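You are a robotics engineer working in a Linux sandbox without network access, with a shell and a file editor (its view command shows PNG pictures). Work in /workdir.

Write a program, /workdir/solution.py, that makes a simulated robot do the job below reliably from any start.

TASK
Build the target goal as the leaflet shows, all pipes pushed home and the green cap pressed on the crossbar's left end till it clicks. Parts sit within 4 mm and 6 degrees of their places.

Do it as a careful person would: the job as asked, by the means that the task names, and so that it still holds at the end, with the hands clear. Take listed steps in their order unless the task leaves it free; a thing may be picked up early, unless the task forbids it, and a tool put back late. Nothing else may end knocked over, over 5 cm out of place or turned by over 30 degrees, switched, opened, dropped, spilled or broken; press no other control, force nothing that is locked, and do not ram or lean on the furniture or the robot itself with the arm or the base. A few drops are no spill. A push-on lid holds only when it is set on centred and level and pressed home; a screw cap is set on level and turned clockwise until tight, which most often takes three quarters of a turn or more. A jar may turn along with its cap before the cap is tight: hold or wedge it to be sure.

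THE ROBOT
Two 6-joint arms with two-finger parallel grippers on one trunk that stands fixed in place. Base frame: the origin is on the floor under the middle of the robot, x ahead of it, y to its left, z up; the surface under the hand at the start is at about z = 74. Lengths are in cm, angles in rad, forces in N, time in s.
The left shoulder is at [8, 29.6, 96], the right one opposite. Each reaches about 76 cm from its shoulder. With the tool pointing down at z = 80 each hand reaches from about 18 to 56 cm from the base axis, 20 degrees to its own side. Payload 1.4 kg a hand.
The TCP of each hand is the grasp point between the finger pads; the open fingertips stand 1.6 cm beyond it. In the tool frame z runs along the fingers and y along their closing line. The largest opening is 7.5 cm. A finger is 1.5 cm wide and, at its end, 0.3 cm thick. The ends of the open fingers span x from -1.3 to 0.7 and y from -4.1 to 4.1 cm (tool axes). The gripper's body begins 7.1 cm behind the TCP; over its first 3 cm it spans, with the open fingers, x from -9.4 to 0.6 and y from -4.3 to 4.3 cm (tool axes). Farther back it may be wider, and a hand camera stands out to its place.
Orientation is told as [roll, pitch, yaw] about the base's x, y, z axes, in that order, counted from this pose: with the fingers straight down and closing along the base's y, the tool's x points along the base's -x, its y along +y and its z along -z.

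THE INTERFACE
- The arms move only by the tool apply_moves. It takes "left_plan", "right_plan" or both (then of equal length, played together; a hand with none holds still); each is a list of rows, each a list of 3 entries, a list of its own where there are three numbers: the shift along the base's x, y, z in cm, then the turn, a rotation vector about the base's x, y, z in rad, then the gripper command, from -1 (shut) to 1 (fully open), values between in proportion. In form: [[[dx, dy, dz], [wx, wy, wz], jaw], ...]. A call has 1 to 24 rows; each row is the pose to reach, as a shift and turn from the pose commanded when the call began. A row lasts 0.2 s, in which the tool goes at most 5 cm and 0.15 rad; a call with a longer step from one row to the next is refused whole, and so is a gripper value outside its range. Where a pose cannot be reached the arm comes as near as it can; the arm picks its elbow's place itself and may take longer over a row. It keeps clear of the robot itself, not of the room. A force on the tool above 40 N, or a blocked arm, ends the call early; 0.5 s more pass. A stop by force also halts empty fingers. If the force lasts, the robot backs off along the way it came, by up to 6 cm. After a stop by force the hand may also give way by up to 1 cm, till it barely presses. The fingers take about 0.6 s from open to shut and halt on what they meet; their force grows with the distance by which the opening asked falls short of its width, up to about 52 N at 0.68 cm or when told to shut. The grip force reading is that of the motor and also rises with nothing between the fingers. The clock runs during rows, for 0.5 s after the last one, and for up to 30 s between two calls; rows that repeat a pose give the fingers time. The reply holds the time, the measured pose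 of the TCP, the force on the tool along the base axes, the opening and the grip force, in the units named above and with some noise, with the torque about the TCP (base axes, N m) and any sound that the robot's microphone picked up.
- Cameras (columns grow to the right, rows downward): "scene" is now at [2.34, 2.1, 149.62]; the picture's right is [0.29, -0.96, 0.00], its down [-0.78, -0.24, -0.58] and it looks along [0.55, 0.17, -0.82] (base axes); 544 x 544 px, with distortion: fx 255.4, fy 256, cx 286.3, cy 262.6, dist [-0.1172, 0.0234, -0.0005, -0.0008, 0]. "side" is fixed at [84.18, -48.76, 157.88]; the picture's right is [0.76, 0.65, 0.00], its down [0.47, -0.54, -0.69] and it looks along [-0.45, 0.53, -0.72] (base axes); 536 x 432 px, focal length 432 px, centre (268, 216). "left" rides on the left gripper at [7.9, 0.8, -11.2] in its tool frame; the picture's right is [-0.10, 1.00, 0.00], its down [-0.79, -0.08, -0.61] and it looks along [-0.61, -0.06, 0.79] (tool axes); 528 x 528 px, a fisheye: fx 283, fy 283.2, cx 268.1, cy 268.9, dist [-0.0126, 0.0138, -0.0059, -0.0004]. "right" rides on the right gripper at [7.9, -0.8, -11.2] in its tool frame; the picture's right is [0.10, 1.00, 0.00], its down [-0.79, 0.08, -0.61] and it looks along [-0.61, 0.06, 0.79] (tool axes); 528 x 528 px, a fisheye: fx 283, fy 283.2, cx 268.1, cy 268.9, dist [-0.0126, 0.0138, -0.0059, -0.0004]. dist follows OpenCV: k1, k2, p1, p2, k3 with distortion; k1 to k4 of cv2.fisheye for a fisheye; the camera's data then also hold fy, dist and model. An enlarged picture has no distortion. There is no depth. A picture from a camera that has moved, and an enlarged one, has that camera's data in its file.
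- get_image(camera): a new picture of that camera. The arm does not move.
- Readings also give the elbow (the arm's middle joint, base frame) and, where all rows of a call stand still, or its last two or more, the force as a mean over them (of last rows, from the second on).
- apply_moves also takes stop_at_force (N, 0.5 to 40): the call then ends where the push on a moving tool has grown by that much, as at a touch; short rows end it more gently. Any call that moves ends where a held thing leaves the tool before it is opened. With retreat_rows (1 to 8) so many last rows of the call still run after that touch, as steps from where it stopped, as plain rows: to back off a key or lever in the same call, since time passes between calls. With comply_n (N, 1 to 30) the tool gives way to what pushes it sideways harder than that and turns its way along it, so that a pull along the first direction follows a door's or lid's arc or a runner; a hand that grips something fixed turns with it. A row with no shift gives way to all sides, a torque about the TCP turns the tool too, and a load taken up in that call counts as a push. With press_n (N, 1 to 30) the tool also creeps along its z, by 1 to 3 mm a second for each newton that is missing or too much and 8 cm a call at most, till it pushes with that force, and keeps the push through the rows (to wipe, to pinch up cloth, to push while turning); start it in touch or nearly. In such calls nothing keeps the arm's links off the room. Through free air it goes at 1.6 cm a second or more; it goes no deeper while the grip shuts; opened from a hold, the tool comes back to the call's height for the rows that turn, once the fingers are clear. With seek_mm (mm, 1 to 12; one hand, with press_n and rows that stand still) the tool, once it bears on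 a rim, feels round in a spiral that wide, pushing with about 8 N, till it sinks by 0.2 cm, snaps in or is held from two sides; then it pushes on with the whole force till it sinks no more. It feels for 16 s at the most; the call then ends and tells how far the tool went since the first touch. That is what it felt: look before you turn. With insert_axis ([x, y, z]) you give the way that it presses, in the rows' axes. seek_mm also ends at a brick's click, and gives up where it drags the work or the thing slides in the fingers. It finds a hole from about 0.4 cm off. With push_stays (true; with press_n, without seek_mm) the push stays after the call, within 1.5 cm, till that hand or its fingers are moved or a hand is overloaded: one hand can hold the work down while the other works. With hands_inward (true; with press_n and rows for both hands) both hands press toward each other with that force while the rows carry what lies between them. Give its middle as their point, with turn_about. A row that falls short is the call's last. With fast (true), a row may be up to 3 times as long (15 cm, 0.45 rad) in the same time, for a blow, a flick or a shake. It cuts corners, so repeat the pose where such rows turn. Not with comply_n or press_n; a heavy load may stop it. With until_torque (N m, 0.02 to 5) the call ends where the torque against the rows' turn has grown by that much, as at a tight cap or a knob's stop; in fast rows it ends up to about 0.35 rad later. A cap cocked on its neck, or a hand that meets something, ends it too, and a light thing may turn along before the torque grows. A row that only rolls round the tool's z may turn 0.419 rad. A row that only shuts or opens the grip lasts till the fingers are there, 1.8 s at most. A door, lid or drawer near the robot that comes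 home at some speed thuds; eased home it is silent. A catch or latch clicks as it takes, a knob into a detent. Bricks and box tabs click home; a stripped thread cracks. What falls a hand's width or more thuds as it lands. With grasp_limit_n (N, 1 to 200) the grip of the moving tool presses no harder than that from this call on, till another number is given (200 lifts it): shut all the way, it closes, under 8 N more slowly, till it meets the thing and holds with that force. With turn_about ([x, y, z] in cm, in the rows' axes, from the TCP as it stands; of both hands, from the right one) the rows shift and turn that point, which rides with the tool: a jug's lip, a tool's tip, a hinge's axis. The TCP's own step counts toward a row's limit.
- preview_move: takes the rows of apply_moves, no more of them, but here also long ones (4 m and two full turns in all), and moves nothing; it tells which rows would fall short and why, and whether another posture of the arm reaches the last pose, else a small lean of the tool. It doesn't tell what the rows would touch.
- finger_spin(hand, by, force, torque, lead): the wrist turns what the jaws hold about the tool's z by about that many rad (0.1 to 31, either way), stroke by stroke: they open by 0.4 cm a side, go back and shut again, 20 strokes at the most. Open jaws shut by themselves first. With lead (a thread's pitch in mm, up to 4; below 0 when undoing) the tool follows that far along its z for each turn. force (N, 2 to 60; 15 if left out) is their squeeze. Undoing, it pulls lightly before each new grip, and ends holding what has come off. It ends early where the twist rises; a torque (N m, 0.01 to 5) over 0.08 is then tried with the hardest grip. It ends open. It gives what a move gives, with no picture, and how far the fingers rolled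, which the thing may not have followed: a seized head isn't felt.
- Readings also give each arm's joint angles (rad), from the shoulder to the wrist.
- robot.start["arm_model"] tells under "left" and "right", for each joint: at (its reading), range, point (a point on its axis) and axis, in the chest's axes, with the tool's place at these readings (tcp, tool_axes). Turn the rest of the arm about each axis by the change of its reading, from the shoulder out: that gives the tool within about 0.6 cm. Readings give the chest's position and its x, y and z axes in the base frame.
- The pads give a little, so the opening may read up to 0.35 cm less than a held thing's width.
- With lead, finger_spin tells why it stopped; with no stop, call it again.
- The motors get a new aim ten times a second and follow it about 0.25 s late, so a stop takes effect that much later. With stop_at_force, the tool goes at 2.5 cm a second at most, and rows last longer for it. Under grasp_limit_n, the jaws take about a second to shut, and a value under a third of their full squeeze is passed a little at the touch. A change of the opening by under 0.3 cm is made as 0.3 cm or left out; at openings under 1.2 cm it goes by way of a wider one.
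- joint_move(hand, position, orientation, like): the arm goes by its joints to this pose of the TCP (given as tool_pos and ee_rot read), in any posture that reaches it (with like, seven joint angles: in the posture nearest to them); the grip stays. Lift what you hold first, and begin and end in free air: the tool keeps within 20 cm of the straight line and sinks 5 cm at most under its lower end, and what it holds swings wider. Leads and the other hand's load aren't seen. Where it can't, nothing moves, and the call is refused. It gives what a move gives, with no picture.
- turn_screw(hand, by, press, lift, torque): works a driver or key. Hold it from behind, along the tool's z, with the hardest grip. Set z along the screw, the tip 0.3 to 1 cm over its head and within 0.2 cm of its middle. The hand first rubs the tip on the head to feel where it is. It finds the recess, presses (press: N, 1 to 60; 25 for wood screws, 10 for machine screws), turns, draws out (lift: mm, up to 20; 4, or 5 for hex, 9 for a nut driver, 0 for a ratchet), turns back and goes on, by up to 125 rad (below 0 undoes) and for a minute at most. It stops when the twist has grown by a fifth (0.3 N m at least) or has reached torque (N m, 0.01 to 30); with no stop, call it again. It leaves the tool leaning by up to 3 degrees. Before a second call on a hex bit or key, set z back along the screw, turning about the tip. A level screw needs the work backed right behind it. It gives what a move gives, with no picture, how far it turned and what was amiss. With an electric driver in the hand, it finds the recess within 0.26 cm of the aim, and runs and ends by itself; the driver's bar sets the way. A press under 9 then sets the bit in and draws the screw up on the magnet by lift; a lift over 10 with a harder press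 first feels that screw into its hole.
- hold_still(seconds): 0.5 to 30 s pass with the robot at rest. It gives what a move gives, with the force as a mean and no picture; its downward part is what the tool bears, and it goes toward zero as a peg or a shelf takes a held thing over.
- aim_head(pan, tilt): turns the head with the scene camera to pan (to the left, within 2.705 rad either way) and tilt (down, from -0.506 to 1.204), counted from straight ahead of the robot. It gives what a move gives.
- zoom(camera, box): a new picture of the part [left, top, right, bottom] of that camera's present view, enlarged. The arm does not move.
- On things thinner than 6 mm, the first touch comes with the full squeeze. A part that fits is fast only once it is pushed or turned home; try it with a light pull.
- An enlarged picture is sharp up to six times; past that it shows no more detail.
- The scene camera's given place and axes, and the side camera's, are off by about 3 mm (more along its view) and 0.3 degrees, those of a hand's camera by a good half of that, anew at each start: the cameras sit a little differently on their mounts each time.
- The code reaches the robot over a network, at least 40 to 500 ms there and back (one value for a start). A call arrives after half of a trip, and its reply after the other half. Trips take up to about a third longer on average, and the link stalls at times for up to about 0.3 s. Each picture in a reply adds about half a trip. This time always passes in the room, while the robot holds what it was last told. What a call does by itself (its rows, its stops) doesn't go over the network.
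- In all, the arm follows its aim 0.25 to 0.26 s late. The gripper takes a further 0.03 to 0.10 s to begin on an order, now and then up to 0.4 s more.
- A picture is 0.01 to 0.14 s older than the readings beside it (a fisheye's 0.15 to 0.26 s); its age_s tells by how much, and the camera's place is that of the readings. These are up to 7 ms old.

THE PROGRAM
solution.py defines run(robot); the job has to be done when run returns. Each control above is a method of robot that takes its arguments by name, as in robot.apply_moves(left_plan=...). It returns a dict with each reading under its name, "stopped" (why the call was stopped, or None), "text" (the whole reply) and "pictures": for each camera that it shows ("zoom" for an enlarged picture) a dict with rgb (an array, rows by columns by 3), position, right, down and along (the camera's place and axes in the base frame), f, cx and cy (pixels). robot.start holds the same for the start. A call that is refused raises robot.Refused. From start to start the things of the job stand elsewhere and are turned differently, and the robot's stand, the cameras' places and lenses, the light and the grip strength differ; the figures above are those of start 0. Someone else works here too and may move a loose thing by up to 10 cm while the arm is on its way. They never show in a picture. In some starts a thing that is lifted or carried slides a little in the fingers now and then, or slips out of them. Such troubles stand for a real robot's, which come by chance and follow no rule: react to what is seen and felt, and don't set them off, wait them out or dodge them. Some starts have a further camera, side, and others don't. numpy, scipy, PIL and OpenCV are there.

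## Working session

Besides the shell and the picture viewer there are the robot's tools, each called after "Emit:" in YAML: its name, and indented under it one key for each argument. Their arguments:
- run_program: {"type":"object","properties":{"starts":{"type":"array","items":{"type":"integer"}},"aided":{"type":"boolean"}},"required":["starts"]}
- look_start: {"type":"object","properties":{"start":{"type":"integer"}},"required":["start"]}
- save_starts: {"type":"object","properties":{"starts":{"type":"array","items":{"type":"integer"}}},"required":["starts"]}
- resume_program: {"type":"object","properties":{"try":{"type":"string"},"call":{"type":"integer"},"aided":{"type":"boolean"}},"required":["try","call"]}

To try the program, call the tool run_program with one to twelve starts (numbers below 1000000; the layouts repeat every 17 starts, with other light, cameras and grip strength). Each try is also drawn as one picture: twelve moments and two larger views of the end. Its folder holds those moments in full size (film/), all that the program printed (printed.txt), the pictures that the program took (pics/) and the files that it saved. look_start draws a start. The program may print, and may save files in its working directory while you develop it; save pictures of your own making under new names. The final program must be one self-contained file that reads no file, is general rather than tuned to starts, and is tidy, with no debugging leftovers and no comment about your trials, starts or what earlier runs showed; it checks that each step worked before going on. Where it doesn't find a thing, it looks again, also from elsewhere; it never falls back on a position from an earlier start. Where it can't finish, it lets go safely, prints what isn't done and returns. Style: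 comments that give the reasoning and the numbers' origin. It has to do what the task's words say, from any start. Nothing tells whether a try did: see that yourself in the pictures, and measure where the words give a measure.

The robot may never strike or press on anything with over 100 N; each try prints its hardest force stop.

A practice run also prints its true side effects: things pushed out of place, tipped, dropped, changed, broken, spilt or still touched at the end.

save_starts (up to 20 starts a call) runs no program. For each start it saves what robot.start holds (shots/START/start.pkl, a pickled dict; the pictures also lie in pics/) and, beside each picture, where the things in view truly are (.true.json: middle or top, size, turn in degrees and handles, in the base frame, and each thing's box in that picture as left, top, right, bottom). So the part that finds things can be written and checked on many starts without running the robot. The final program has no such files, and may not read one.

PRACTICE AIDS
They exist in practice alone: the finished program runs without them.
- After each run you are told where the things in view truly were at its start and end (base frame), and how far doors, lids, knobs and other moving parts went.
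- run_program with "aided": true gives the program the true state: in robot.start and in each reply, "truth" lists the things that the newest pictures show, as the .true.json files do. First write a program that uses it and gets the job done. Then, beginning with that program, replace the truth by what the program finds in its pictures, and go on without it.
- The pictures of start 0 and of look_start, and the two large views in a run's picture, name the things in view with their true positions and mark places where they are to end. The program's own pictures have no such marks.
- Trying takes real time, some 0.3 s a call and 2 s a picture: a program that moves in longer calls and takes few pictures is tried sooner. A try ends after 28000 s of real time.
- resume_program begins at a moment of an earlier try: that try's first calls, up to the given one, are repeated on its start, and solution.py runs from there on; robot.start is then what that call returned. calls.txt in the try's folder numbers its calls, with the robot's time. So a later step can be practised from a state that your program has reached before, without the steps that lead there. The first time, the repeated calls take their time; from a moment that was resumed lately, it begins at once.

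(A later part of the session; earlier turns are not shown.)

```bash
cd /workdir && cat src/20_parts.py src/30_belief.py
```

```text
# ======================================================================================
# The kit. Sizes are measured from enlarged pictures. Each part has its origin in the
# middle of its underside as it is fitted, with z up, y to the left and x to the back.
# ======================================================================================

TABLE = 74.0                 # height of the table top, from the robot's description
TRAY = 74.6                  # floor of the two trays
CRADLE = 76.83               # axis of a pipe on its cradles
PIPE, PIPE_BORE = 1.065, 0.78         # radii of half-inch pipe
FITTING, FITTING_BORE = 1.415, 1.18   # radii of sockets, caps and the tees' stems
HALF_WIDTH, HALF_DEPTH = 12.5, 6.0    # from the frame's middle to its four sockets
SOCKET_TOP, SOCKET_FLOOR = 5.86, 2.87
PLATE = 0.35                 # top of the frame's green plate
SLOT_X, SLOT_PITCH, SLOT_TOP = -0.5, 6.8, 2.15
SHORT, LONG = 12.97, 16.97   # lengths of the pipes
BAR_SHAFT, BAR = 31.3, 33.35  # the crossbar up to its collar, and with it
BAR_BALANCE = 17.5           # the collar draws its centre of mass off the middle
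CAP_HEIGHT, CAP_DEPTH = 2.0, 1.8
NET_HEIGHT, PAD_HEIGHT = 8.0, 10.97
TEE_AXIS, TEE_HALF, TEE_DEPTH = 3.88, 2.19, 2.4
DISC = 2.7                   # radius of a target
TARGET_HEIGHT = {"yellow": 7.7, "blue": 11.7, "orange": 7.7}   # leaflet, left to right


def frame_shape():
    w, d, h, stub = HALF_WIDTH, HALF_DEPTH, FITTING, 3.4
    solids = [box((-7.2, d), (-w, w), (0, PLATE), "green"),
              Tube((d, stub - w, h), (d, w - stub, h), PIPE, "white", ends=(False, False))]
    for side in (1, -1):
        y = side * w
        solids += [Tube((stub - d, y, h), (d - stub, y, h), PIPE, "white", ends=(False, False)),
                   Tube((d, y, h), (d, y - side * stub, h), FITTING, "white", ends=(False, True))]
        for x in (d, -d):
            end = x - np.sign(x) * stub
            solids += [Tube((x, y, 0), (x, y, SOCKET_TOP), FITTING, "white", FITTING_BORE),
                       Tube((x, y, 0.1), (x, y, SOCKET_FLOOR), FITTING - 0.1),
                       Tube((x, y, h), (end, y, h), FITTING, "white", ends=(False, True))]
    for y in (SLOT_PITCH, 0, -SLOT_PITCH):
        for dx, dy in ((0.83, 1.13), (0.44, 0.74)):      # the block, and the slot in it
            solids.append(box((SLOT_X - dx, SLOT_X + dx), (y - dy, y + dy), (PLATE, SLOT_TOP), "black"))
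    return solids


def pipe_shape(length):
    return [Tube((0, 0, 0), (0, 0, length), PIPE, "white", PIPE_BORE)]


def bar_shape():
    """The crossbar runs along its z from the free end to the collar."""
    return [Tube((0, 0, 0), (0, 0, BAR_SHAFT), PIPE, "white", PIPE_BORE, (True, False)),
            Tube((0, 0, BAR_SHAFT), (0, 0, BAR), FITTING, "white")]


def cap_shape(colour):
    """The low dome on top has no edge of its own, so the model ends at the shoulder."""
    return [Tube((0, 0, 0), (0, 0, CAP_HEIGHT), FITTING, colour)]


def pad_shape():
    return [Tube((0, 0, 0), (0, 0, PAD_HEIGHT), 1.99, "red", 1.33)]


def tee_shape():
    return [Tube((0, 0, 0), (0, 0, TEE_AXIS - 1.1), FITTING, "white", FITTING_BORE, (True, False)),
            Tube((0, -TEE_HALF, TEE_AXIS), (0, TEE_HALF, TEE_AXIS), 1.47, "white", 1.28)]


def net_shape():
    rail = (1.42 - HALF_WIDTH, HALF_WIDTH - 1.42)
    sleeves = [Tube((0, y, 0), (0, y, NET_HEIGHT), 1.46, "black", 1.29) for y in (HALF_WIDTH, -HALF_WIDTH)]
    rails = [box((-0.25, 0.25), rail, zs, "black") for zs in ((0, 0.8), (NET_HEIGHT - 0.8, NET_HEIGHT))]
    return sleeves + rails + [box((-0.05, 0.05), rail, (0.8, NET_HEIGHT - 0.8))]


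def target_shape(colour):
    """A disc with a white ring on each face, on a stem with a tapered tip."""
    middle = TARGET_HEIGHT[colour] - DISC
    stem = box((-0.4, 0.4), (-0.7, 0.7), (0.26, middle - DISC + 0.1)).corners
    tip = itertools.product((-0.27, 0.27), (-0.57, 0.57), [0])
    return [Tube((-0.4, 0, middle), (0.4, 0, middle), DISC, colour, chamfer=0.1),
            Tube((-0.43, 0, middle), (0.43, 0, middle), 1.76, "white", 1.1),
            Hull([*tip, *stem, middle * Z], colour)]


def leaflet_shape():
    """An A3 sheet that leans back by 30 degrees."""
    sheet = box((0, 0.2), (-21, 21), (0, 29.7)).corners
    return [Hull(apply(turn(Y * 30 * DEG), sheet), "white")]


@functools.cache
def cradle_shape():
    return [box((-0.9, 0.9), ys, (TRAY, top))
            for ys, top in (((-2.3, 2.3), 75.7), ((1.2, 2.1), 77.1), ((-2.1, -1.2), 77.1))]


@functools.cache
def holder_shape():
    return [box((-0.9, 0.9), (-1.2, 1.2), (TABLE, 76.6))]


def palm_shape(lens):
    """The gripper without fingers, in its tool frame: slide, motor, plug, stalk and camera."""
    back = apply(lens, -2.3 * Z)
    return [box((-9.4, 0.6), (-4.3, 4.3), (-9.3, -7.1)), Tube((-4.4, 0, -9.3), (-4.4, 0, -19.5), 3.0),
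            box((-9.4, -7), (-1.5, 1.5), (-12.5, -9.3)),
            Tube((-1.4, 0, -12.5), back, 0.7), Tube(apply(lens, -0.4 * Z), back, 1.45)]


@functools.lru_cache
def fingers_shape(opening):
    outline = [(0.6, 0, 1.5), (0.6, 0.3, 1.5), (-0.4, 0, 1.6), (-0.4, 0.3, 1.6),
               (-1.5, 0, -7.1), (0.4, 2.6, -6.1), (0.4, 2.6, -7.1),
               (-7.4, 0, -6.1), (-7.4, 0, -7.1), (-8.4, 2.6, -6.1), (-8.4, 2.6, -7.1)]
    return [Hull([(x, side * (opening / 2 + y), z) for x, y, z in outline]) for side in (1, -1)]


# The tool's pose in a part's frame, the part's width there, and how little it is liked.
Grasp = namedtuple("Grasp", "tool width cost")
# What like parts share: their solids, the turns that leave them looking the same, their
# grasps, the ways that they can rest (first as they are laid out) and the squeeze in N.
Kind = namedtuple("Kind", "solids twins grasps rests squeeze")

UPRIGHT, LYING, SIDEWAYS, UPSIDE_DOWN = (turn(v * np.pi) for v in (0 * Z, Y / 2, X / 2, Y))
ROUND = pose(R=spin(Z, np.arange(0, 360, 15) * DEG))
TWO_WAYS = ROUND[::12]


def grasps(width, heights, pitches, yaws=(0,), bite=0.0, cost=0.0, on=np.eye(4)):
    """Grasps on the z axis of a part, or of a frame `on` it; the axis passes `bite` beyond the TCP."""
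    return [Grasp(on @ pose(Z * height, tool_axes(yaw * DEG, pitch * DEG)) @ shift((0.2, 0, -bite)),
                  width, cost + (pitch / 120) ** 2)
            for height, pitch, yaw in itertools.product(heights, pitches, yaws)]


def either_end(length):
    return np.concatenate([ROUND, ROUND @ turn(Y * np.pi, Z * length / 2)])


def pipe_kind(length):
    heights = np.linspace(length / 2, length - 1.7, 3)
    return Kind(pipe_shape(length), either_end(length),
                grasps(2 * PIPE, heights, range(-90, 91, 15)), [LYING, UPRIGHT], 200)


def cap_kind(colour):
    held = grasps(2 * FITTING, [1.25], range(-90, 91, 15), bite=0.75)
    held += grasps(2 * FITTING, [1.5], (37, 42, 46, 49, 51, 53, 55), bite=1.2, cost=0.5)     # at full stretch
    from_below = grasps(2 * FITTING, [1.0], range(120, 241, 30), bite=0.9, cost=1)
    return Kind(cap_shape(colour), ROUND, held + from_below, [UPRIGHT, LYING, UPSIDE_DOWN], 200)


def target_kind(colour):
    middle = TARGET_HEIGHT[colour] - DISC
    by_rim = grasps(2 * DISC, [middle], (-15, 0, 15, 30, 37, 45, 52))
    for roll in (-40, -20, 20, 40):
        by_rim += grasps(2 * DISC, [middle], (15, 30, 42), cost=abs(roll) / 50, on=turn(X * roll * DEG, middle * Z))
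    by_faces = grasps(0.8, [middle + 1], range(-75, 76, 25), [90], cost=1.5)
    from_flat = grasps(2 * DISC, [middle], (-90, -60, 75, 90, 120), bite=1.3, cost=1)
    return Kind(target_shape(colour), TWO_WAYS, by_rim + by_faces + from_flat, [UPRIGHT, LYING], 200)


def tee_kind():
    by_ends = grasps(2 * TEE_HALF, [TEE_AXIS], range(-90, 121, 15), bite=-0.1)
    across = grasps(2.94, [TEE_AXIS], range(-90, 91, 15), [90])
    for y, roll in itertools.product((-1.7, 1.7), (-20, 20)):        # aslant, beside the stem
        across += grasps(2.94, [0], (0, 30), [90], bite=0.9, cost=2.5, on=pose((0, y, TEE_AXIS), rot(Y * roll * DEG)))
    by_stem = grasps(2 * FITTING, [1.3], (60, 90, 120, 150), range(0, 180, 30), bite=0.8, cost=1)
    return Kind(tee_shape(), TWO_WAYS, by_ends + across + by_stem, [UPRIGHT, LYING, SIDEWAYS], 200)


def net_kind():
    on_sleeve = grasps(2.92, (4.0, 6.0), range(15, 91, 15), range(30, 151, 15), bite=0.3, on=shift(-HALF_WIDTH * Y))
    return Kind(net_shape(), TWO_WAYS, on_sleeve, [UPRIGHT, LYING], 200)


def kit():
    """The names and kinds of all things, those first that are the hardest to mistake."""
    bar = Kind(bar_shape(), ROUND,
               grasps(2 * FITTING, [BAR - 0.8], range(-90, 91, 15), bite=0.7)
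               + grasps(2 * PIPE, (14, 17, 23, 26), (-120, -105, -90, -60, -45, 45, 60, 75, 90, 105, 120)),
               [LYING], 200)
    pad = Kind(pad_shape(), either_end(PAD_HEIGHT),
               grasps(3.98, (5.5, 7.5, 9.5), range(-90, 91, 15)), [UPRIGHT, LYING], 15)
    return [("leaflet", Kind(leaflet_shape(), ROUND[:1], [], [UPRIGHT], 0)),
            ("frame", Kind(frame_shape(), ROUND[:1], [], [UPRIGHT], 0)),
            ("net", net_kind()), *[(colour + " target", target_kind(colour)) for colour in TARGET_HEIGHT],
            *[("pad", pad)] * 2, *[("short pipe", pipe_kind(SHORT))] * 2, ("crossbar", bar),
            *[("long pipe", pipe_kind(LONG))] * 2, *[("tee", tee_kind())] * 2,
            ("green cap", cap_kind("green")), *[("black cap", cap_kind("black"))] * 2]


# ======================================================================================
# What is known about the room: one Kalman filter over the poses of the parts, the hands
# and the cameras. Keeping them together matters, since the offset between a held part
# and its seat is known far better than where either of them is.
# ======================================================================================


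def sigmas(shift_by, turn_by):
    return np.r_[np.broadcast_to(shift_by, 3), np.broadcast_to(turn_by, 3)]


class Belief:
    def __init__(self):
        self.P = np.zeros((0, 0))
        self.unknowns = []

    def add(self, unknown, sigma):
        n = len(self.P)
        self.P = np.pad(self.P, (0, len(sigma)))
        self.P[n:, n:] = np.diag(np.square(sigma))
        self.unknowns.append(unknown)
        return slice(n, len(self.P))

    def save(self):
        return self.P.copy(), [u.value.copy() for u in self.unknowns]

    def restore(self, saved, step=None):
        """Goes back to a saved state, moved by `step` if one is given."""
        self.P = saved[0].copy()
        for unknown, value in zip(self.unknowns, saved[1]):
            unknown.value = value.copy() if step is None else unknown.moved(value, step[unknown.slot])

    def observe(self, H, miss, sigma):
        """Takes in that H times the unknowns should change by `miss`, give or take `sigma`."""
        gain = self.P @ H.T @ inv(H @ self.P @ H.T + np.diag(np.square(sigma)))
        self.restore(self.save(), gain @ miss)
        shrink = gain @ H @ self.P
        self.P -= (shrink + shrink.T) / 2


class Node:
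    """An uncertain pose (`value`) relative to a parent, or to the base if it has none."""

    def __init__(self, belief, value, sigma, parent=None):
        self.belief, self.value, self.parent = belief, value, parent
        self.slot = belief.add(self, sigma)

    @staticmethod
    def moved(value, step):
        return value @ pose(step[:3], rot(step[3:]))

    @property
    def pose(self):
        return self.value if self.parent is None else self.parent.pose @ self.value

    def motion(self):
        """How it moves, in base axes, with each of the filter's unknowns."""
        G = np.zeros((6, len(self.belief.P))) if self.parent is None else self.parent.motion()
        G[:, self.slot] += adjoint(self.pose)
        return G

    def loosen(self, shift_by, turn_by, frame=None):
        """Admits that it may have moved, along and about the axes of `frame`."""
        A = np.eye(6) if frame is None else adjoint(inv(self.pose) @ frame)
        self.belief.P[self.slot, self.slot] += A @ np.diag(sigmas(shift_by, turn_by) ** 2) @ A.T

    def fade(self, keep, sigma):
        """Lets an offset decay toward nought, with `sigma` as its lasting scatter."""
        P = self.belief.P
        self.value = between(np.eye(4), self.value, keep)
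        P[self.slot] *= keep
        P[:, self.slot] *= keep
        P[self.slot, self.slot] += np.diag(sigma ** 2) * (1 - keep ** 2)

    def place(self, value, parent=None):
        """Forgets all about it and sets it anew."""
        self.value, self.parent = value, parent
        self.belief.P[self.slot] = 0
        self.belief.P[:, self.slot] = 0

    def attach(self, parent):
        """From now on it rides with another parent; it stays where it is."""
        T, G, P = self.pose, self.motion(), self.belief.P
        if parent is not None:
            G -= parent.motion()
        F = adjoint(inv(T)) @ G
        self.parent, self.value = parent, T if parent is None else inv(parent.pose) @ T
        rows = F @ P
        P[self.slot], P[:, self.slot] = rows, rows.T
        P[self.slot, self.slot] = rows @ F.T

    def doubt(self, frame, other=None):
        """Standard deviations of its pose against another node, in the axes of `frame`."""
        G = adjoint(inv(frame)) @ (self.motion() - (0 if other is None else other.motion()))
        return np.sqrt(np.maximum(np.diag(G @ self.belief.P @ G.T), 0))


class Part(Node):
    def __init__(self, belief, name, kind):
        super().__init__(belief, np.eye(4), np.zeros(6))
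        self.name, self.kind, self.solids = name, kind, kind.solids
        self.colour = kind.solids[0].colour
        self.round = len(kind.twins) > 2
        self.is_pipe = self.round and self.colour == "white"
        self.skin = skin_of(kind.solids, 1.5)
        self.middle = (self.skin.min(axis=0) + self.skin.max(axis=0)) / 2
        self.reach = norm(self.skin - self.middle, axis=1).max()
        self.known = False      # its place is known
        self.fitted = False     # it is part of the goal
        self.holder = None      # the arm that carries it
        self.as_grasped = self.value     # its pose in that arm's hand when the fingers closed
        self.tried = []         # the tool's poses in the grasps tried on it
        self.hints = []         # poses at which to look first, from its loss till it is grasped
        self.refuted = []       # places where it seemed to be since, but was not
        self.was_lost = False

    @property
    def centre(self):
        return apply(self.pose, self.middle)

    def unsettle(self, scale=1.0):
        """Admits a multiple of the shift (cm) and turn (degrees) that commonly goes unnoticed."""
        if self.holder and not self.fitted:      # the pads leave it free to slide and swing
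            shift_by, turn_by, axes = (0.15, 0.02, 0.15), (0.3, 2, 0.3), self.holder.hand.pose
        elif self.parent:        # seated on the goal
            shift_by, turn_by, axes = 0.04, 0.3, shift(self.centre)
        else:
            shift_by, turn_by, axes = (0.12, 0.12, 0.03), (0.2, 0.2, 1.2), shift(self.centre)
        self.loosen(np.multiply(shift_by, scale), np.multiply(turn_by, scale * DEG), axes)

    def rewind(self):
        """Goes back to how it sat when the fingers closed, as later fits seem to have gone astray."""
        self.place(self.as_grasped, self.holder.hand)
        self.unsettle(2)

    def pierces(self, other):
        return distance_to(other.solids, apply(inv(other.pose) @ self.pose, self.skin)).min() < -0.6

    def lose(self):
        """Admits that it is not where it was thought to be."""
        if self.hints:
            self.refuted.append(self.centre)
        self.hints = self.hints or [self.pose]
        self.place(self.pose)
        self.known, self.holder, self.was_lost = False, None, True

    def odds(self, T):
        """A bonus for finding it at this pose. Someone may move a thing by 10 cm, but won't tip it."""
        centre = apply(T, self.middle)
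        far = min((norm((centre - apply(hint, self.middle))[:2]) for hint in self.hints), default=0)
        ups = (T @ self.kind.twins)[:, 2, 2]
        as_it_was = bool(self.hints) and far < 12 and np.abs(ups - self.hints[0][2, 2]).min() < 0.3
        return 0.1 * as_it_was - min(far / 400, 0.1) - 0.2 * any(norm(centre - place) < 2 for place in self.refuted)

    def relabel(self, twin):
        """Counts its pose from another of the turns that look the same."""
        A, P = adjoint(inv(twin)), self.belief.P
        self.value, self.as_grasped = self.value @ twin, self.as_grasped @ twin
        P[self.slot] = A @ P[self.slot]
        P[:, self.slot] = P[:, self.slot] @ A.T

    def pin(self, points, other, direction, values, sigma):
        """Takes in where some of its points lie along a direction of another node or the base."""
        frame = np.eye(4) if other is None else other.pose
        points = apply(inv(frame) @ self.pose, points)
        G = adjoint(inv(frame)) @ (self.motion() - (0 if other is None else other.motion()))
        H = np.c_[direction + 0 * points, np.cross(points, direction)] @ G
        self.belief.observe(H, values - points @ direction, np.full(len(points), sigma))
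```

```bash
cd /workdir && cat src/45_kinematics.py src/50_arm.py; cat devtail.py exp/f1.py; cat dry.py dry.sh
```

```text
# ======================================================================================
# The arms' kinematics, for arrays of postures at once. The link lengths are those of
# robot.start["arm_model"].
# ======================================================================================

JOINTS = [0, 1, 3, 4, 5, 6]          # the third of the seven listed joints is a dummy
SHOULDER_OUT, UPPER_ARM, FOREARM, WRIST_LINK = 2.0, 26.4, np.array([24.5, 0, 6.0]), 7.4
STRAIGHT = np.arctan2(FOREARM[2], FOREARM[0])    # the elbow's angle at full stretch
WRIST = np.array([-4.4, 0, -16.63])  # where the last two axes cross, in the tool frame
DOWN = np.diag([-1.0, 1.0, -1.0])    # tool axes with the fingers straight down
AHEAD = rot(-Y * np.pi / 2) @ DOWN   # and with the fingers straight ahead


def tool_axes(yaw=0.0, pitch=0.0):
    """A positive pitch swings the fingers from straight down to ahead."""
    return spin(Z, yaw) @ spin(-Y, pitch) @ DOWN


class Chain:
    def __init__(self, model, chest):
        self.base = chest + np.array([*model["point"][0][:2], model["point"][1][2]])
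        self.side = np.sign(self.base[1])
        self.low, self.high = np.array(model["range"])[JOINTS].T
        # A straight elbow and a wrist bent square steer badly, so both are left out.
        self.low[2], self.low[4], self.high[4] = STRAIGHT + 0.08, 0.2, np.pi - 0.2

    def links(self, q):
        """The tool's pose, and a point on each joint's axis with its direction."""
        q = np.moveaxis(q, -1, 0)
        plane = spin(Z, -self.side * q[0])
        fore = plane @ spin(Y, q[1] + q[2] - np.pi / 2)
        link = fore @ spin(Y, q[3])
        palm = link @ spin(Z, self.side * (q[4] - np.pi / 2))
        R = palm @ spin(X, -self.side * q[5]) @ AHEAD
        shoulder = self.base + plane[..., 0] * SHOULDER_OUT
        elbow = shoulder + (plane @ spin(Y, q[1]))[..., 2] * UPPER_ARM
        knuckle = elbow + fore @ FOREARM
        wrist = knuckle + link[..., 0] * WRIST_LINK
        points = [self.base + 0 * wrist, shoulder, elbow, knuckle, wrist, wrist]
        axes = [-self.side * plane[..., 2], *[plane[..., 1]] * 3,
                self.side * link[..., 2], -self.side * palm[..., 0]]
        return pose(wrist - R @ WRIST, R), np.stack(points, -2), np.stack(axes, -2)

    def forward(self, q):
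        return self.links(q)[0]

    def inverse(self, T):
        """Joint angles, elbow up, for a tool pose. Out of reach, the elbow is left nearly straight."""
        R = T[..., :3, :3]
        x, y, z = np.moveaxis(T[..., :3, 3] + R @ WRIST - self.base, -1, 0)
        yaw = np.arctan2(y, x)
        M = spin(Z, -yaw) @ R @ AHEAD.T
        dip = np.arctan2(-M[..., 2, 0], M[..., 0, 0])
        out, up = np.hypot(x, y) - SHOULDER_OUT - WRIST_LINK * np.cos(dip), z + WRIST_LINK * np.sin(dip)
        a, b = UPPER_ARM, norm(FOREARM)
        bend = np.arccos(np.clip((out ** 2 + up ** 2 - a * a - b * b) / (2 * a * b), -1, np.cos(0.12)))
        shoulder = np.arctan2(out, up) - np.arctan2(b * np.sin(bend), a + b * np.cos(bend))
        elbow = bend + STRAIGHT
        return np.stack([-self.side * yaw, shoulder, elbow, dip - shoulder - elbow + np.pi / 2,
                         np.pi / 2 + self.side * np.arcsin(np.clip(M[..., 1, 0], -1, 1)),
                         self.side * np.arctan2(M[..., 1, 2], M[..., 1, 1])], -1)

    def leeway(self, q):
        """How far the joint nearest to a limit is from it. For the elbow it is the reach to spare
        that counts, which shrinks with the square of its bend."""
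        return np.minimum(np.minimum(q - self.low, self.high - q).min(axis=-1), (q[..., 2] - STRAIGHT) ** 2 - 0.015)

    def weight(self, q):
        """Torque of the arm's weight about each joint (N m), from rough masses (kg)."""
        T, points, axes = self.links(q)
        masses = ((1.4, (points[1] + points[2]) / 2, 1), (1.0, (points[2] + points[3]) / 2, 2),
                  (0.4, points[3], 2), (0.4, points[4] + 4 * self.side * axes[4], 3),
                  (1.0, apply(T, (-4.4, 0, -11)), 5))
        return sum(0.098 * kg * np.sum(np.cross(Z, at - points) * axes, axis=1) * (np.arange(6) <= last)
                   for kg, at, last in masses)

    def limbs(self, q):
        """Rods (end, end, radius) that enclose the arm as far as the wrist."""
        _, points, axes = self.links(q)
        _, shoulder, elbow, knuckle, wrist, _ = np.moveaxis(points, -2, 0)
        crook = elbow + 0.2 * (knuckle - elbow + np.cross(knuckle - elbow, axes[..., 1, :]))
        motor = wrist + 6.0 * self.side * axes[..., 4, :]
        return [(shoulder, elbow, 4.8), (elbow, crook, 4.8), (crook, knuckle, 3.8),
                (knuckle, motor, 4.0), (motor, wrist, 3.8)]


# ======================================================================================
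# The arms. Each joint is a soft spring with dry friction, so the program keeps its own
# account of the joint angles that it has commanded, and leads each joint by its friction.
# ======================================================================================

STIFFNESS = np.array([80, 80, 80, 10, 10, 10.0])     # N m per rad, from pushes on the table
# Friction makes a moving joint trail its command: rad at no load, and more per N m of weight.
FRICTION = np.array([[8.9, 7.5, 8.0, 12.7, 15.0, 16.0], [0, 1.75, 1.32, 8.5, 20, 0]]) / 1000
DROOP = np.array([0, -0.31, -0.39, -0.8, -10, 0]) / 1000     # rad per N m, whichever way it goes
SCATTER = np.array([2.1, 3.4, 5.0, 3.6, 2.4, 2.5]) / 1000   # of where a moved joint comes to rest
PLAY = np.array([0.145, 0.045, 0.01, 0.055, 0.075, 0.065]) * DEG   # between motor and link
LEVERS = np.array([45, 45, 35, 24, 20, 12.0])        # about how far a rad moves the hand
WANDER = sigmas(0.07, 0.12 * DEG)    # what the model of an arm's errors leaves unexplained
FULL_OPENING = 7.5


class Setback(Exception):
    """A move or step did not work out; it may on another try."""


class Arm(Chain):
    """Where a hand truly is. `value` holds the arm's errors, which the filter learns: a small
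    motion each of base and tool, and for each joint an offset, a gain, its sag and its play."""

    def __init__(self, belief, start, name):
        model = start["arm_model"][name]
        super().__init__(model, np.array(start["chest position"]))
        self.belief, self.name = belief, name
        self.command = self.motors = self.at_start = np.array(model["at"])[JOINTS]
        self.adrift = False              # a stop has changed the command to something unknown
        self.slack = np.zeros(6)         # where each motor is in its play, from -1 to 1
        self.sticking = np.zeros((2, 6))     # friction met lately beyond the model's, down and up
        self.value = np.vstack([np.zeros((5, 6)), -PLAY])
        self.slot = belief.add(self, np.r_[sigmas(0.4, 0.012), sigmas(0.3, 0.02),
                                           np.repeat([0.03, 0.008, 0.004, 0.0005], 6)])
        self.hand = Node(belief, np.eye(4), WANDER, self)
        mount = inv(self.forward(self.motors)) @ camera_pose(start["pictures"][name])
        self.camera = Node(belief, mount, sigmas(0.17, 0.17 * DEG), self.hand)
        self.palm = palm_shape(mount)
        self.palm_skin = skin_of(self.palm, 2.5)
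        self.outline = np.vstack([self.palm[0].corners, self.palm[-1].b, 1.6 * Z])
        self.jaw = FULL_OPENING          # the opening asked for
        self.part, self.width = None, 0.0    # what it holds, and how wide that is
        self.anchor = self.motors        # the posture in which it took hold
        self._pose = None, None
        self.read(start)

    @staticmethod
    def moved(value, step):
        return value + step.reshape(6, 6)

    def causes(self, q, slack):
        return np.array([np.ones(6), q - self.at_start, self.weight(q), slack])

    def read(self, reply):
        motors = np.array(reply[self.name + "_joint angles"])[JOINTS]
        change, self.motors = motors - self.motors, motors
        self.slack = np.clip(self.slack + change / PLAY, -1, 1)
        self.present_causes = self.causes(motors, self.slack)
        self.opening = reply[self.name + "_opening"]
        self.force = np.array(reply.get(self.name + "_mean force", reply[self.name + "_force"]))
        if change.any():
            self.hand.fade(np.exp(-0.04 - 2 * norm(change)), WANDER)
            self.sticking *= np.exp(-2 * norm(change))

    @property
    def q(self):
        """The true angles of the links."""
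        return self.motors + np.sum(self.present_causes * self.value[2:], axis=0)

    def motors_for(self, q, slack):
        return q - np.sum(self.causes(q + self.motors - self.q, slack) * self.value[2:], axis=0)

    def _errors(self):
        base, tool = self.value[:2]
        return shift(base[:3]) @ turn(base[3:], self.base), pose(tool[:3], rot(tool[3:]))

    @property
    def pose(self):
        key = self.value.tobytes() + self.present_causes.tobytes()
        if self._pose[0] != key:
            base, tool = self._errors()
            self._pose = key, base @ self.forward(self.q) @ tool
        return self._pose[1]

    def tool_at(self, q):
        base, tool = self._errors()
        return base @ self.forward(q) @ tool @ self.hand.value

    def posture_for(self, T):
        base, tool = self._errors()
        return self.inverse(inv(base) @ T @ inv(tool @ self.hand.value))

    def twists(self, q, about):
        """Shift of a point of the hand, and its turn, per turn of each joint."""
        _, points, axes = self.links(q)
        return np.concatenate([np.cross(axes, about - points), axes], -1).swapaxes(-1, -2)

    def motion(self):
        G, twists = np.zeros((6, len(self.belief.P))), self.twists(self.q, np.zeros(3))
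        G[:, self.slot] = np.hstack([adjoint(shift(self.base)), adjoint(self.pose),
                                     *(twists * cause for cause in self.present_causes)])
        return G

    def bodies(self, q=None):
        """The gripper and the limbs, each as a pose and solids."""
        q = self.q if q is None else q
        limbs = [Tube(a - unit(b - a) * r * 0.8, b + unit(b - a) * r * 0.8, r) for a, b, r in self.limbs(q)]
        return [(self.tool_at(q), self.palm + fingers_shape(round(self.opening, 1))), (np.eye(4), limbs)]

    def holds(self):
        """Whether the fingers have stopped at the width of the part; the pads give a little."""
        return abs(self.opening + 0.1 - self.width) < 0.45

    def aim(self, motors, way=0):
        """The command that takes joints to these readings going up (1) or down (-1), or holds them (0)."""
        weight = self.weight(motors)
        friction = FRICTION[0] + FRICTION[1] * np.abs(weight) + np.where(way < 0, *self.sticking)
        return motors + DROOP * weight + way * friction

    def strain(self, q, force, at):
        """What to add to the commands so that the hand pushes with this force at a point."""
        return force @ self.twists(q, at)[..., :3, :] / 100 / STIFFNESS

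    def strength(self, q, way, at):
        """The hardest push (N) at a point. The robot takes an arm for blocked, and stops it, once
        its command lies much more than 22 cm or 0.62 rad ahead of it."""
        lead = np.sum(self.twists(q, self.forward(q)[..., None, :3, 3]) * self.strain(q, way, at)[..., None, :], -1)
        return 1 / np.maximum(norm(lead[..., :3], axis=-1) / 22, norm(lead[..., 3:], axis=-1) / 0.62)


class Rig:
    """The robot: both arms, and the calls that move them."""

    def __init__(self, robot):
        self.robot, self.belief = robot, Belief()
        self.left, self.right = self.arms = [Arm(self.belief, robot.start, n) for n in ("left", "right")]
        self.setbacks, self.clicked = 0, False       # in the present step

    def other(self, arm):
        return self.right if arm is self.left else self.left

    def read(self, reply):
        for arm in self.arms:
            arm.read(reply)
        self.clicked |= any(sound in reply["text"] for sound in ("click", "snap"))
        return reply

    def send(self, commands, **options):
        """Plays joint commands, equally many for each arm named, as rows of tool poses."""
        for arm in commands:
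            if arm.adrift:
                self.resync(arm)
        plans = {arm: np.vstack([arm.command, rows]) for arm, rows in commands.items()}
        steps = [[gap(A, B) for A, B in itertools.pairwise(arm.forward(rows))] for arm, rows in plans.items()]
        pieces = (np.array(steps) / (4.4, 0.13)).max(axis=(0, 2)).astype(int) + 1   # a row's limits
        for arm, rows in plans.items():
            plans[arm] = np.vstack([np.linspace(a, b, n + 1)[1:] for a, b, n in zip(rows, rows[1:], pieces)])
        for done in range(0, pieces.sum(), 24):
            arguments = {}
            for arm, rows in plans.items():
                start, rows = arm.forward(arm.command), rows[done:done + 24]
                arguments[arm.name + "_plan"] = [
                    [(T[:3, 3] - start[:3, 3]).tolist(), rotvec(T[:3, :3] @ start[:3, :3].T).tolist(),
                     float(2 * arm.jaw / FULL_OPENING - 1)] for T in arm.forward(rows)]
                arm.command = rows[-1]
            reply = self.read(self.robot.apply_moves(**arguments, **options))
            if reply["stopped"] or "out of reach" in reply["text"]:
                for arm in plans:
                    arm.command, arm.adrift = arm.motors, True
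                raise Setback(reply["stopped"] or "the arm fell short")

    def follow(self, arm, postures):
        """Moves through link postures, a row each, and leaves the joints without strain."""
        postures = np.atleast_2d(postures)
        steps = np.diff(np.vstack([arm.q, postures]), axis=0)
        ways = np.sign(steps) * (np.abs(steps) > 1e-4)
        slack, rows = arm.slack, [arm.aim(arm.motors, 0.7 * ways[0])]
        for q, way in zip(postures, ways):
            slack = np.where(way == 0, slack, way)
            motors = arm.motors_for(q, slack)
            rows.append(arm.aim(motors, way))
        before = arm.motors
        self.send({arm: rows + [rows[-1], arm.aim(motors)]})
        # A joint that stuck, or fell short by more than chance, is led farther next time.
        short = (motors - arm.motors) * way
        short *= np.abs(short) / (np.abs(short) + 2 * SCATTER) + 0.5 * (np.abs(arm.motors - before) < 0.0015)
        arm.sticking = np.clip(arm.sticking + short * [way < 0, way > 0], -FRICTION[0], 2 * FRICTION[0])

    def glide(self, arm, goal, step=1.5):
        """Moves the tool along a straight line, or as good as straight, by `step` a row."""
        start = arm.hand.pose
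        length, angle = gap(start, goal)
        n = int(max(length / step, angle / 0.08)) + 1
        line = np.array([between(start, goal, (k + 1) / n) for k in range(n)])
        postures = np.clip(arm.posture_for(line), arm.low + 0.04, arm.high - 0.04)
        if (np.array(list(map(gap, arm.tool_at(postures), line))) > (0.8, 0.06)).any():
            raise Setback("a straight move is out of reach")
        self.follow(arm, postures)

    def grip(self, arm, opening, squeeze=200):
        arm.jaw = min(opening, FULL_OPENING)
        self.send({arm: [arm.aim(arm.motors)] * 5}, grasp_limit_n=squeeze)

    def resync(self, arm):
        """Makes the command known again after a stop: joint_move sets it outright."""
        T = arm.forward(arm.motors)
        angles = Rotation.from_matrix(T[:3, :3] @ DOWN).as_euler("xyz")
        like = np.insert(arm.motors, 2, 0)
        command = arm.motors
        self.read(self.robot.joint_move(hand=arm.name, position=T[:3, 3].tolist(),
                                        orientation=angles.tolist(), like=like.tolist()))
        arm.command, arm.adrift = command, False


# ---------------------------------------------------------------- development only
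import pickle,sys,os,time,types,io,glob,traceback,shutil
from PIL import Image
np.set_printoptions(precision=2,suppress=True,linewidth=200)
_G=globals()
class _P(pickle.Pickler):
    def persistent_id(s,o):
        if isinstance(o,type) and _G.get(o.__name__) is o: return o.__name__
        if isinstance(o,Tap): return 'TAP'
def _load(f,tap):
    u=pickle.Unpickler(open(f,'rb')); u.persistent_load=lambda n: tap if n=='TAP' else _G[n]; return u.load()
_LOG=[None];_T0=time.time()
def log(*a):
    if _LOG[0] is None: _LOG[0]=open('log.txt','w')
    print('%4d'%(time.time()-_T0),'#%d'%Tap.n,*a,file=_LOG[0],flush=True)
class Tap:
    n=0
    def __init__(s,r): s.r=r; s.start=r.start; s.Refused=r.Refused; s.calls=[]; s.truth={}
    def __getattr__(s,name):
        def f(**k):
            t=time.time()
            try: r=getattr(s.r,name)(**k)
            except s.Refused as e: log('  REPLY REFUSED',str(e)[:200]); raise
            Tap.n+=1
            d=dict(r); d['pictures']={a:{x:y for x,y in v.items() if x!='rgb'} for a,v in r.get('pictures',{}).items()}
            s.calls.append((Tap.n,name,k,d,time.time()-t)); s.last=r
            odd=[l for l in r['text'].split('\n')[1:] if not l.startswith(('left_','right_','chest','head','left joints','right joints','stops so far'))]
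            if name not in('zoom','get_image') and (odd or r['stopped']): log('  REPLY',odd,r['stopped'])
            return r
        return f
def checkpoint(job,tag):
    _P(open('cp_%04d.pkl'%Tap.n,'wb')).dump((job,Tap.n,tag)); log('CHECKPOINT',tag)
def overlay(view,sets,k=1):
    im=np.ascontiguousarray(np.clip(view.rgb,0,255).astype(np.uint8))
    for e in sets:
        if not len(e): continue
        off,w=e.match(2.5)
        for p,o,ww in zip(e.uv,off,w):
            cv2.circle(im,tuple(np.round(p*8).astype(int).tolist()),6,(0,255,0) if ww>0 and abs(o)<1.2 else (255,0,255),-1,cv2.LINE_AA,3)
    return im
def wrap(cls,name,before=None,after=None):
    if not hasattr(cls,name): return
    f=getattr(cls,name)
    def g(s,*a,**k):
        c=before(s,*a,**k) if before else None
        t=time.time(); r=f(s,*a,**k)
        if after: after(s,r,c,time.time()-t,*a,**k)
        return r
    setattr(cls,name,g)
def _refit(s,r,c,dt,views,parts,*a,**k):
    if QUIET[0] or not r: return
    cams=[[n for n,c in s.cameras.items() if c is v.camera][0] for v in views]
    log('  view',*['%s%d'%(c[0],v.f[0]) for c,v in zip(cams,views)],'n%d'%(NS[0]-c),' '.join('%s:%d/%d'%(p.name.replace(' ','')[:6],v[0]*100,v[1]*100) for p,v in r.items()))
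    for view in views:
        b=s.blockers(view.camera)
        if len(parts)==1 or view.f[0]<300 or cams[0]=='scene': Image.fromarray(overlay(view,[Edges(view,p,[x[1:] for x in b if x[0] is not p]) for p in s.known if view.shows(view.pixels(apply(p.pose,p.skin))).any()])).save('ov_%04d.jpg'%view.n,quality=88)
NS=[0]
wrap(Room,'study',before=lambda *a:NS.__setitem__(0,NS[0]+1))
wrap(Room,'refit',before=lambda *a:NS[0],after=_refit)
wrap(Room,'snap',after=lambda s,r,*a,**k:setattr(r,'n',Tap.n))
QUIET=[0]
def _sb(s,part,*a): QUIET[0]=1; SC.clear()
def _sa(s,r,c,dt,part,*a): QUIET[0]=0; log('search',part.name,part.known,part.centre,'z',part.pose[:3,2],np.array(SC),'%.0fs'%dt)
SC=[]
wrap(Room,'search',_sb,_sa); wrap(Room,'suppose',after=lambda s,r,*a:SC.append(r))
wrap(Part,'lose',before=lambda s:log('LOST',s.name,s.centre))
def _sbinit(s,*a): log('SETBACK',*a); SB.append(Tap.n); Exception.__init__(s,*a)
Setback.__init__=_sbinit
def gname(g):
    R=g.tool[:3,:3]; return 'at%s z%s x%s w%.1f'%(g.tool[:3,3].round(1),R[:,2].round(1),R[:,0].round(1),g.width)
def _route(s,r,c,dt,part,*a):
    log('route',part.name,part.centre,r[0],r[1].name if r[0]=='pick' else '',gname(r[2]) if r[0] in('pick','pass') else '','%.1fs'%dt)
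wrap(Planner,'route',after=_route)
MOVES=[]
def _follow(s,r,c,dt,arm,post,*a,**k):
    post=np.atleast_2d(post); e=arm.q-post[-1]; MOVES.append((arm.name,c,post,arm.q,arm.motors,arm.weight(arm.q),Tap.n))
    log('  move',arm.name,len(post),arm.hand.pose[:3,3],'err',arm.hand.pose[:3,3]-arm.tool_at(post[-1])[:3,3],'dq',((post[-1]-c[0])*1e3).round().astype(int),'e',(e*1e3).round().astype(int),'F',arm.force.round(0))
wrap(Rig,'follow',before=lambda s,arm,*a,**k:(arm.q,arm.motors,arm.slack),after=_follow)
wrap(Rig,'grip',after=lambda s,r,c,dt,arm,*a,**k:log('  grip',arm.name,a,arm.opening,s.robot.last[arm.name+'_grip_force']))
def from_truth(job,truth):
    names={'goal frame':'frame','post pad':'pad','tee fitting':'tee','slip cap':'black cap','net panel':'net'}
    for t in truth:
        n=names.get(t['name'],t['name']);c=np.array(t['centre']);R=rot(Z*(t['yaw']+90)*DEG)
        T=pose(c,R@rot(-Y*90*DEG))@shift(-Z*t['size'][2]/2) if t['tilt']>45 else pose((c[0],c[1],t['foot_top_z'][0]),R)
        p=[p for p in job.parts if p.name==n and not p.known][0]
        p.place(T);p.loosen((.1,.1,.03),(.001,.001,.5*DEG),shift(c));p.known=True
    job.note_stands()
def side(job,point,half=14):
    c=job.robot.start['pictures'].get('side')
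    if c is None: return
    l=apply(inv(camera_pose(c)),point); u,v=Lens(c).project(l[None])[0]; h=int(half*c['f']/l[2]); u=int(np.clip(u,h,536-h));v=int(np.clip(v,h,432-h))
    Image.fromarray(job.robot.zoom(camera='side',box=[u-h,v-h,u+h,v+h])['pictures']['zoom']['rgb']).save('ov_%04d.jpg'%Tap.n)
def finish(job):
    try: job.persist(job.stand_back)
    except Exception: log(traceback.format_exc())
    m=job.missing(); truth_report(job); log('DONE',m); print('missing',m,'setbacks',SB)
SB=[]
def run(robot):
    tap=Tap(robot)
    try:
        shutil.copy('/workdir/solution.py','solution_used.py')
        if robot.start.get('clock',1)>0:
            job,Tap.n,tag=_load(open('/workdir/resume.txt').read().strip(),tap)
            tap.start=pickle.load(open(os.path.dirname(open('/workdir/resume.txt').read().strip())+'/start.pkl','rb'))
        else: job,tag=None,None
        pickle.dump(tap.start,open('start.pkl','wb'))
        experiment(tap,job,tag)
    except Exception: log(traceback.format_exc()); print(traceback.format_exc()[-150:])
    finally: pickle.dump((tap.calls,MOVES),open('calls.pkl','wb'))
def _watch(s,r,c,dt,part,seat,*a,**k):
    o=seat.offset(part); log('OFFSET',o[0],o[1]/DEG,'gates',seat.depth,'doubt',part.doubt(part.pose,seat.hosts[0])*sigmas(1,1/DEG))
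wrap(Worker,'watch',after=_watch)
def _press(s,r,c,dt,part,seat,force,*a,**k):
    o=seat.offset(part); log('  press',force,'F',part.holder.force.round(1),o[0],o[1]/DEG,part.holder.opening)
wrap(Worker,'press',after=_press)
def truth_report(job):
    """believed against true places, frame axes"""
    t=job.robot.last.get('truth')
    if not t: return
    names={'goal frame':'frame','post pad':'pad','tee fitting':'tee','slip cap':'black cap','net panel':'net'}
    fr=[x for x in t if x['name']=='goal frame']
    if not fr: return
    c=np.array(fr[0]['centre']); F=pose((c[0],c[1],74),rot(Z*(fr[0]['yaw']+90)*DEG))
    log('TRUE frame',c,fr[0]['yaw'],fr[0]['tilt'],'believed',job.frame.pose[:3,3])
    for p in job.parts[2:]:
        if p.fitted:
            xs=[x for x in t if names.get(x['name'],x['name'])==p.name]
            if xs:
                x=min(xs,key=lambda x:norm(np.array(x['centre'])-p.centre))
                log('TRUE',p.name,apply(inv(F),x['centre']),'yaw %.1f tilt %.1f'%(x['yaw']-fr[0]['yaw'],x['tilt']),np.array(x['foot_top_z'])-74,'believed',apply(inv(job.frame.pose),p.centre),rotvec((inv(job.frame.pose)@p.pose)[:3,:3])/DEG)
wrap(Worker,'inspect',after=lambda s,r,c,dt,part,seat,*a:log('END',seat.offset(part)[0],seat.offset(part)[1]/DEG))
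wrap(Worker,'gauge',after=lambda s,r,c,dt,top,*a:log('GAUGE',top.name,r))
def experiment(robot,job,tag):
    if job is None:
        job=Worker(robot); job.persist(job.prepare); tag=0
        Image.fromarray(np.uint8(np.clip(job.snap('scene',[apply(job.leaflet.pose,(3,-9,5))],13).rgb,0,255))).save('leaflet.jpg')
        checkpoint(job,0)
    for p,(n,k) in zip(job.parts,kit()): p.kind=k; p.__dict__.setdefault('was_lost',False)
    for i,(name,seat) in enumerate(job.steps()):
        if i<tag: continue
        log('STEP',i,name)
        if not job.persist(job.add,name,seat): break
        side(job,job.frame.centre+8*Z,20); truth_report(job)
        checkpoint(job,i+1)
    else:
        for top in job.fitted('black cap')+job.fitted('tee'): job.persist(job.straighten,top)
    finish(job)
"""kinematic dry run of the planner on true layouts"""
from dev import *
GREEN=[(57,-11),(63,-27),(53.5,-26),(59,-32.5),(52,-32),(50.5,-33),(60,-30),(76.5,-33),(68,-30.5),(64,-33),(61,-26),(54.5,-27),(67,-15.5),(50.5,-26),(67,-20),(57,-32.5),(63,-28)]
NAMES={'goal frame':'frame','post pad':'pad','tee fitting':'tee','slip cap':'black cap','net panel':'net'}
ONLY=eval(os.environ.get("ONLY","()"))
class R:
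    class Refused(Exception): pass
class Dry(Worker):
    def setq(s,arm,q): arm.read({arm.name+'_joint angles':np.insert(q,2,0),arm.name+'_opening':arm.opening,arm.name+'_force':[0,0,0]}); arm.command=arm.motors
    def follow(s,arm,post):
        post=np.atleast_2d(post); s.rows+=len(post); s.setq(arm,post[-1])
    def send(s,*a,**k): pass
    def grip(s,arm,opening,squeeze=200): arm.jaw=min(opening,7.5); arm.opening=arm.jaw or s.w
    def close(s,arm,part,grasp): s.w=grasp.width-.1; Worker.close(s,arm,part,grasp)
    def snap(s,*a): return None
    def orient(s,*a): return {}
    def locate(s,*a): return Fit(1,1,100)
    def review(s,v): pass
    def watch(s,*a): return True
    def enter(s,part,seat,cameras): s.glide(part.holder,seat.in_line(part,seat.depth-.5)@inv(part.value))
    def push_home(s,part,seat,least):
        s.glide(part.holder,seat.in_line(part,0)@inv(part.value))
        s.clicked=True
        st=min(a.strength(a.q,seat.pose[:3,2],seat.pose[:3,3]) for a in s.arms if a.part)
        if st<min(seat.force,28): s.note('%dN'%st)
        if b:=seat.hosts[0].holder:
            a=part.holder; res=[]
            for F in (16,24,32):
                push,at=-F*seat.pose[:3,2],part.pose[:3,3]
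                qa,qb=a.q+a.strain(a.q,push,at),b.q+b.strain(b.q,-push,at)
                res.append(round(float(s.clearance(a,qa[None],3,b.bodies(qb))[0,0]),1))
            s.note('GAP%s lee%.2f/%.2f zl%s zr%s'%(res,a.leeway(qa),b.leeway(qb),a.hand.pose[:3,2].round(1),b.hand.pose[:3,2].round(1)))
    def note(s,t): s.out.append(t)
    def route(s,part,seat,*a):
        t=time.time(); r=Worker.route(s,part,seat,*a)
        if a: s.note("TIGHT"); return r
        s.note(r[0]+(r[1].name[0].upper() if r[0]=='pick' else '')+('(%.0fs)'%(time.time()-t) if time.time()-t>3 else '')+(gname(r[2]) if s.verbose and r[0] in('pick','pass') else '')); return r
    def post_helper(s,part,seat,force):
        t=time.time(); r=Worker.post_helper(s,part,seat,force)
        h=s.other(part.holder); m=seat.mouths[-1 if h is s.right else 0]; d=m-(s.scene if h.name not in r else h.camera).pose[:3,3]
        if len(r)==3: s.note('[s%d a%d]'%(np.degrees(np.arccos(abs(unit(d*(1,0,1))@unit((m-s.scene.pose[:3,3])*(1,0,1))))),np.degrees(np.arcsin(unit(d)@seat.pose[:3,2]))))
        s.note(('NO' if h.name not in r else '')+'%d/%d'%(norm(d),np.degrees(np.arccos(abs(unit(d)@unit(m-part.holder.camera.pose[:3,3])))))+('(%ds)'%(time.time()-t) if time.time()-t>3 else ''))
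        return r
def make(n,verbose=False):
    r=R(); r.start=pickle.load(open(f'shots/{n}/start.pkl','rb')); job=Dry(r); job.rows=0; job.out=[]; job.verbose=verbose
    for a in job.arms: a.value=a.value*0
    L={}
    for f in glob.glob(f'shots/{n}/pics/*.true.json'):
        for t in json.load(open(f))['things']: L[(t['name'],tuple(t['centre']))]=t
    def put(name,T):
        p=[p for p in job.parts if p.name==name and not p.known][0]; p.place(T); p.known=True; job.note_support(p)
    for t in L.values():
        c=np.array(t['centre']);Rz=rot(Z*(t['yaw']+90)*DEG)
        put(NAMES.get(t['name'],t['name']),pose(c,Rz@rot(-Y*90*DEG))@shift(-Z*t['size'][2]/2) if t['tilt']>45 else pose((c[0],c[1],t['foot_top_z'][0]),Rz))
    put('green cap',shift((*GREEN[n],74)))
    f=job.frame.pose[:3,3]; put('leaflet',shift((f[0]+(14 if n==15 else 18),f[1],74)))
    for a in job.arms: job.setq(a,PARKED)
    return job
def go(job,n,hook=None):
    res=[]
    for i,(name,seat) in enumerate(job.steps()):
        job.out=[]; t=time.time()
        like=[p for p in job.parts if p.name==name and not p.fitted]
        part=min(like,key=lambda p:norm(p.centre-seat.mouths[0]))
        if hook: hook(job,i,part,seat)
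        if ONLY and i not in ONLY: part.place(seat.pose); part.fitted=True; part.attach(job.frame); continue
        try: job.install(part,seat)
        except Setback as e:
            job.note('!!!! %s'%e)
            for a in job.arms: a.part=None; a.jaw=a.opening=4; job.setq(a,PARKED)
            for p in job.parts: p.holder=None
            part.place(seat.pose); part.fitted=True; part.attach(job.frame)
        res.append('%d%s:'%(i,name[0])+' '.join(job.out).replace('pickL fit','L').replace('pickR fit','R'))
    print(n,' | '.join(res),flush=True)
if __name__=='__main__':
    for n in sys.argv[1:]: go(make(int(n)),int(n))
def upto(n,k,verbose=False):
    job=make(n,verbose)
    for i,(name,seat) in enumerate(job.steps()):
        part=min([p for p in job.parts if p.name==name and not p.fitted],key=lambda p:norm(p.centre-seat.mouths[0]))
        if i==k: return job,part,seat
        part.place(seat.pose); part.fitted=True; part.attach(job.frame)
cd /workdir; (python3 - 0 1 2 3 4 5 6 7 < dry.py > tmp/d1.txt 2>&1 & python3 - 8 9 10 11 12 13 14 15 16 < dry.py > tmp/d2.txt 2>&1; wait); cat tmp/d1.txt tmp/d2.txt | sed -e 's/pick//g' -e 's/ fit//g' -e 's/ | /|/g' -e 's/ pass/>/g' -e 's/ \(1[0-9]\|2[0-9]\)\/[6-9][0-9]//g' -e 's/|[0-9]*\([a-z]\):/|\1/g' -e 's/ zl.*//'
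```

```bash
cd /workdir && ls -d runs/025* && python3 -c "import numpy;print(numpy.__version__)" && grep -n -E "REFUSED" runs/*/log.txt | cut -c1-220 | head -40; d=$(ls -d runs/025*61); grep -n -B14 -A40 -m1 "REFUSED" $d/log.txt | cut -c1-200
```

```text
runs/025_start61
runs/025_start62
runs/025_start64
runs/025_start65
runs/025_start70
runs/025_start84
2.3.5
```

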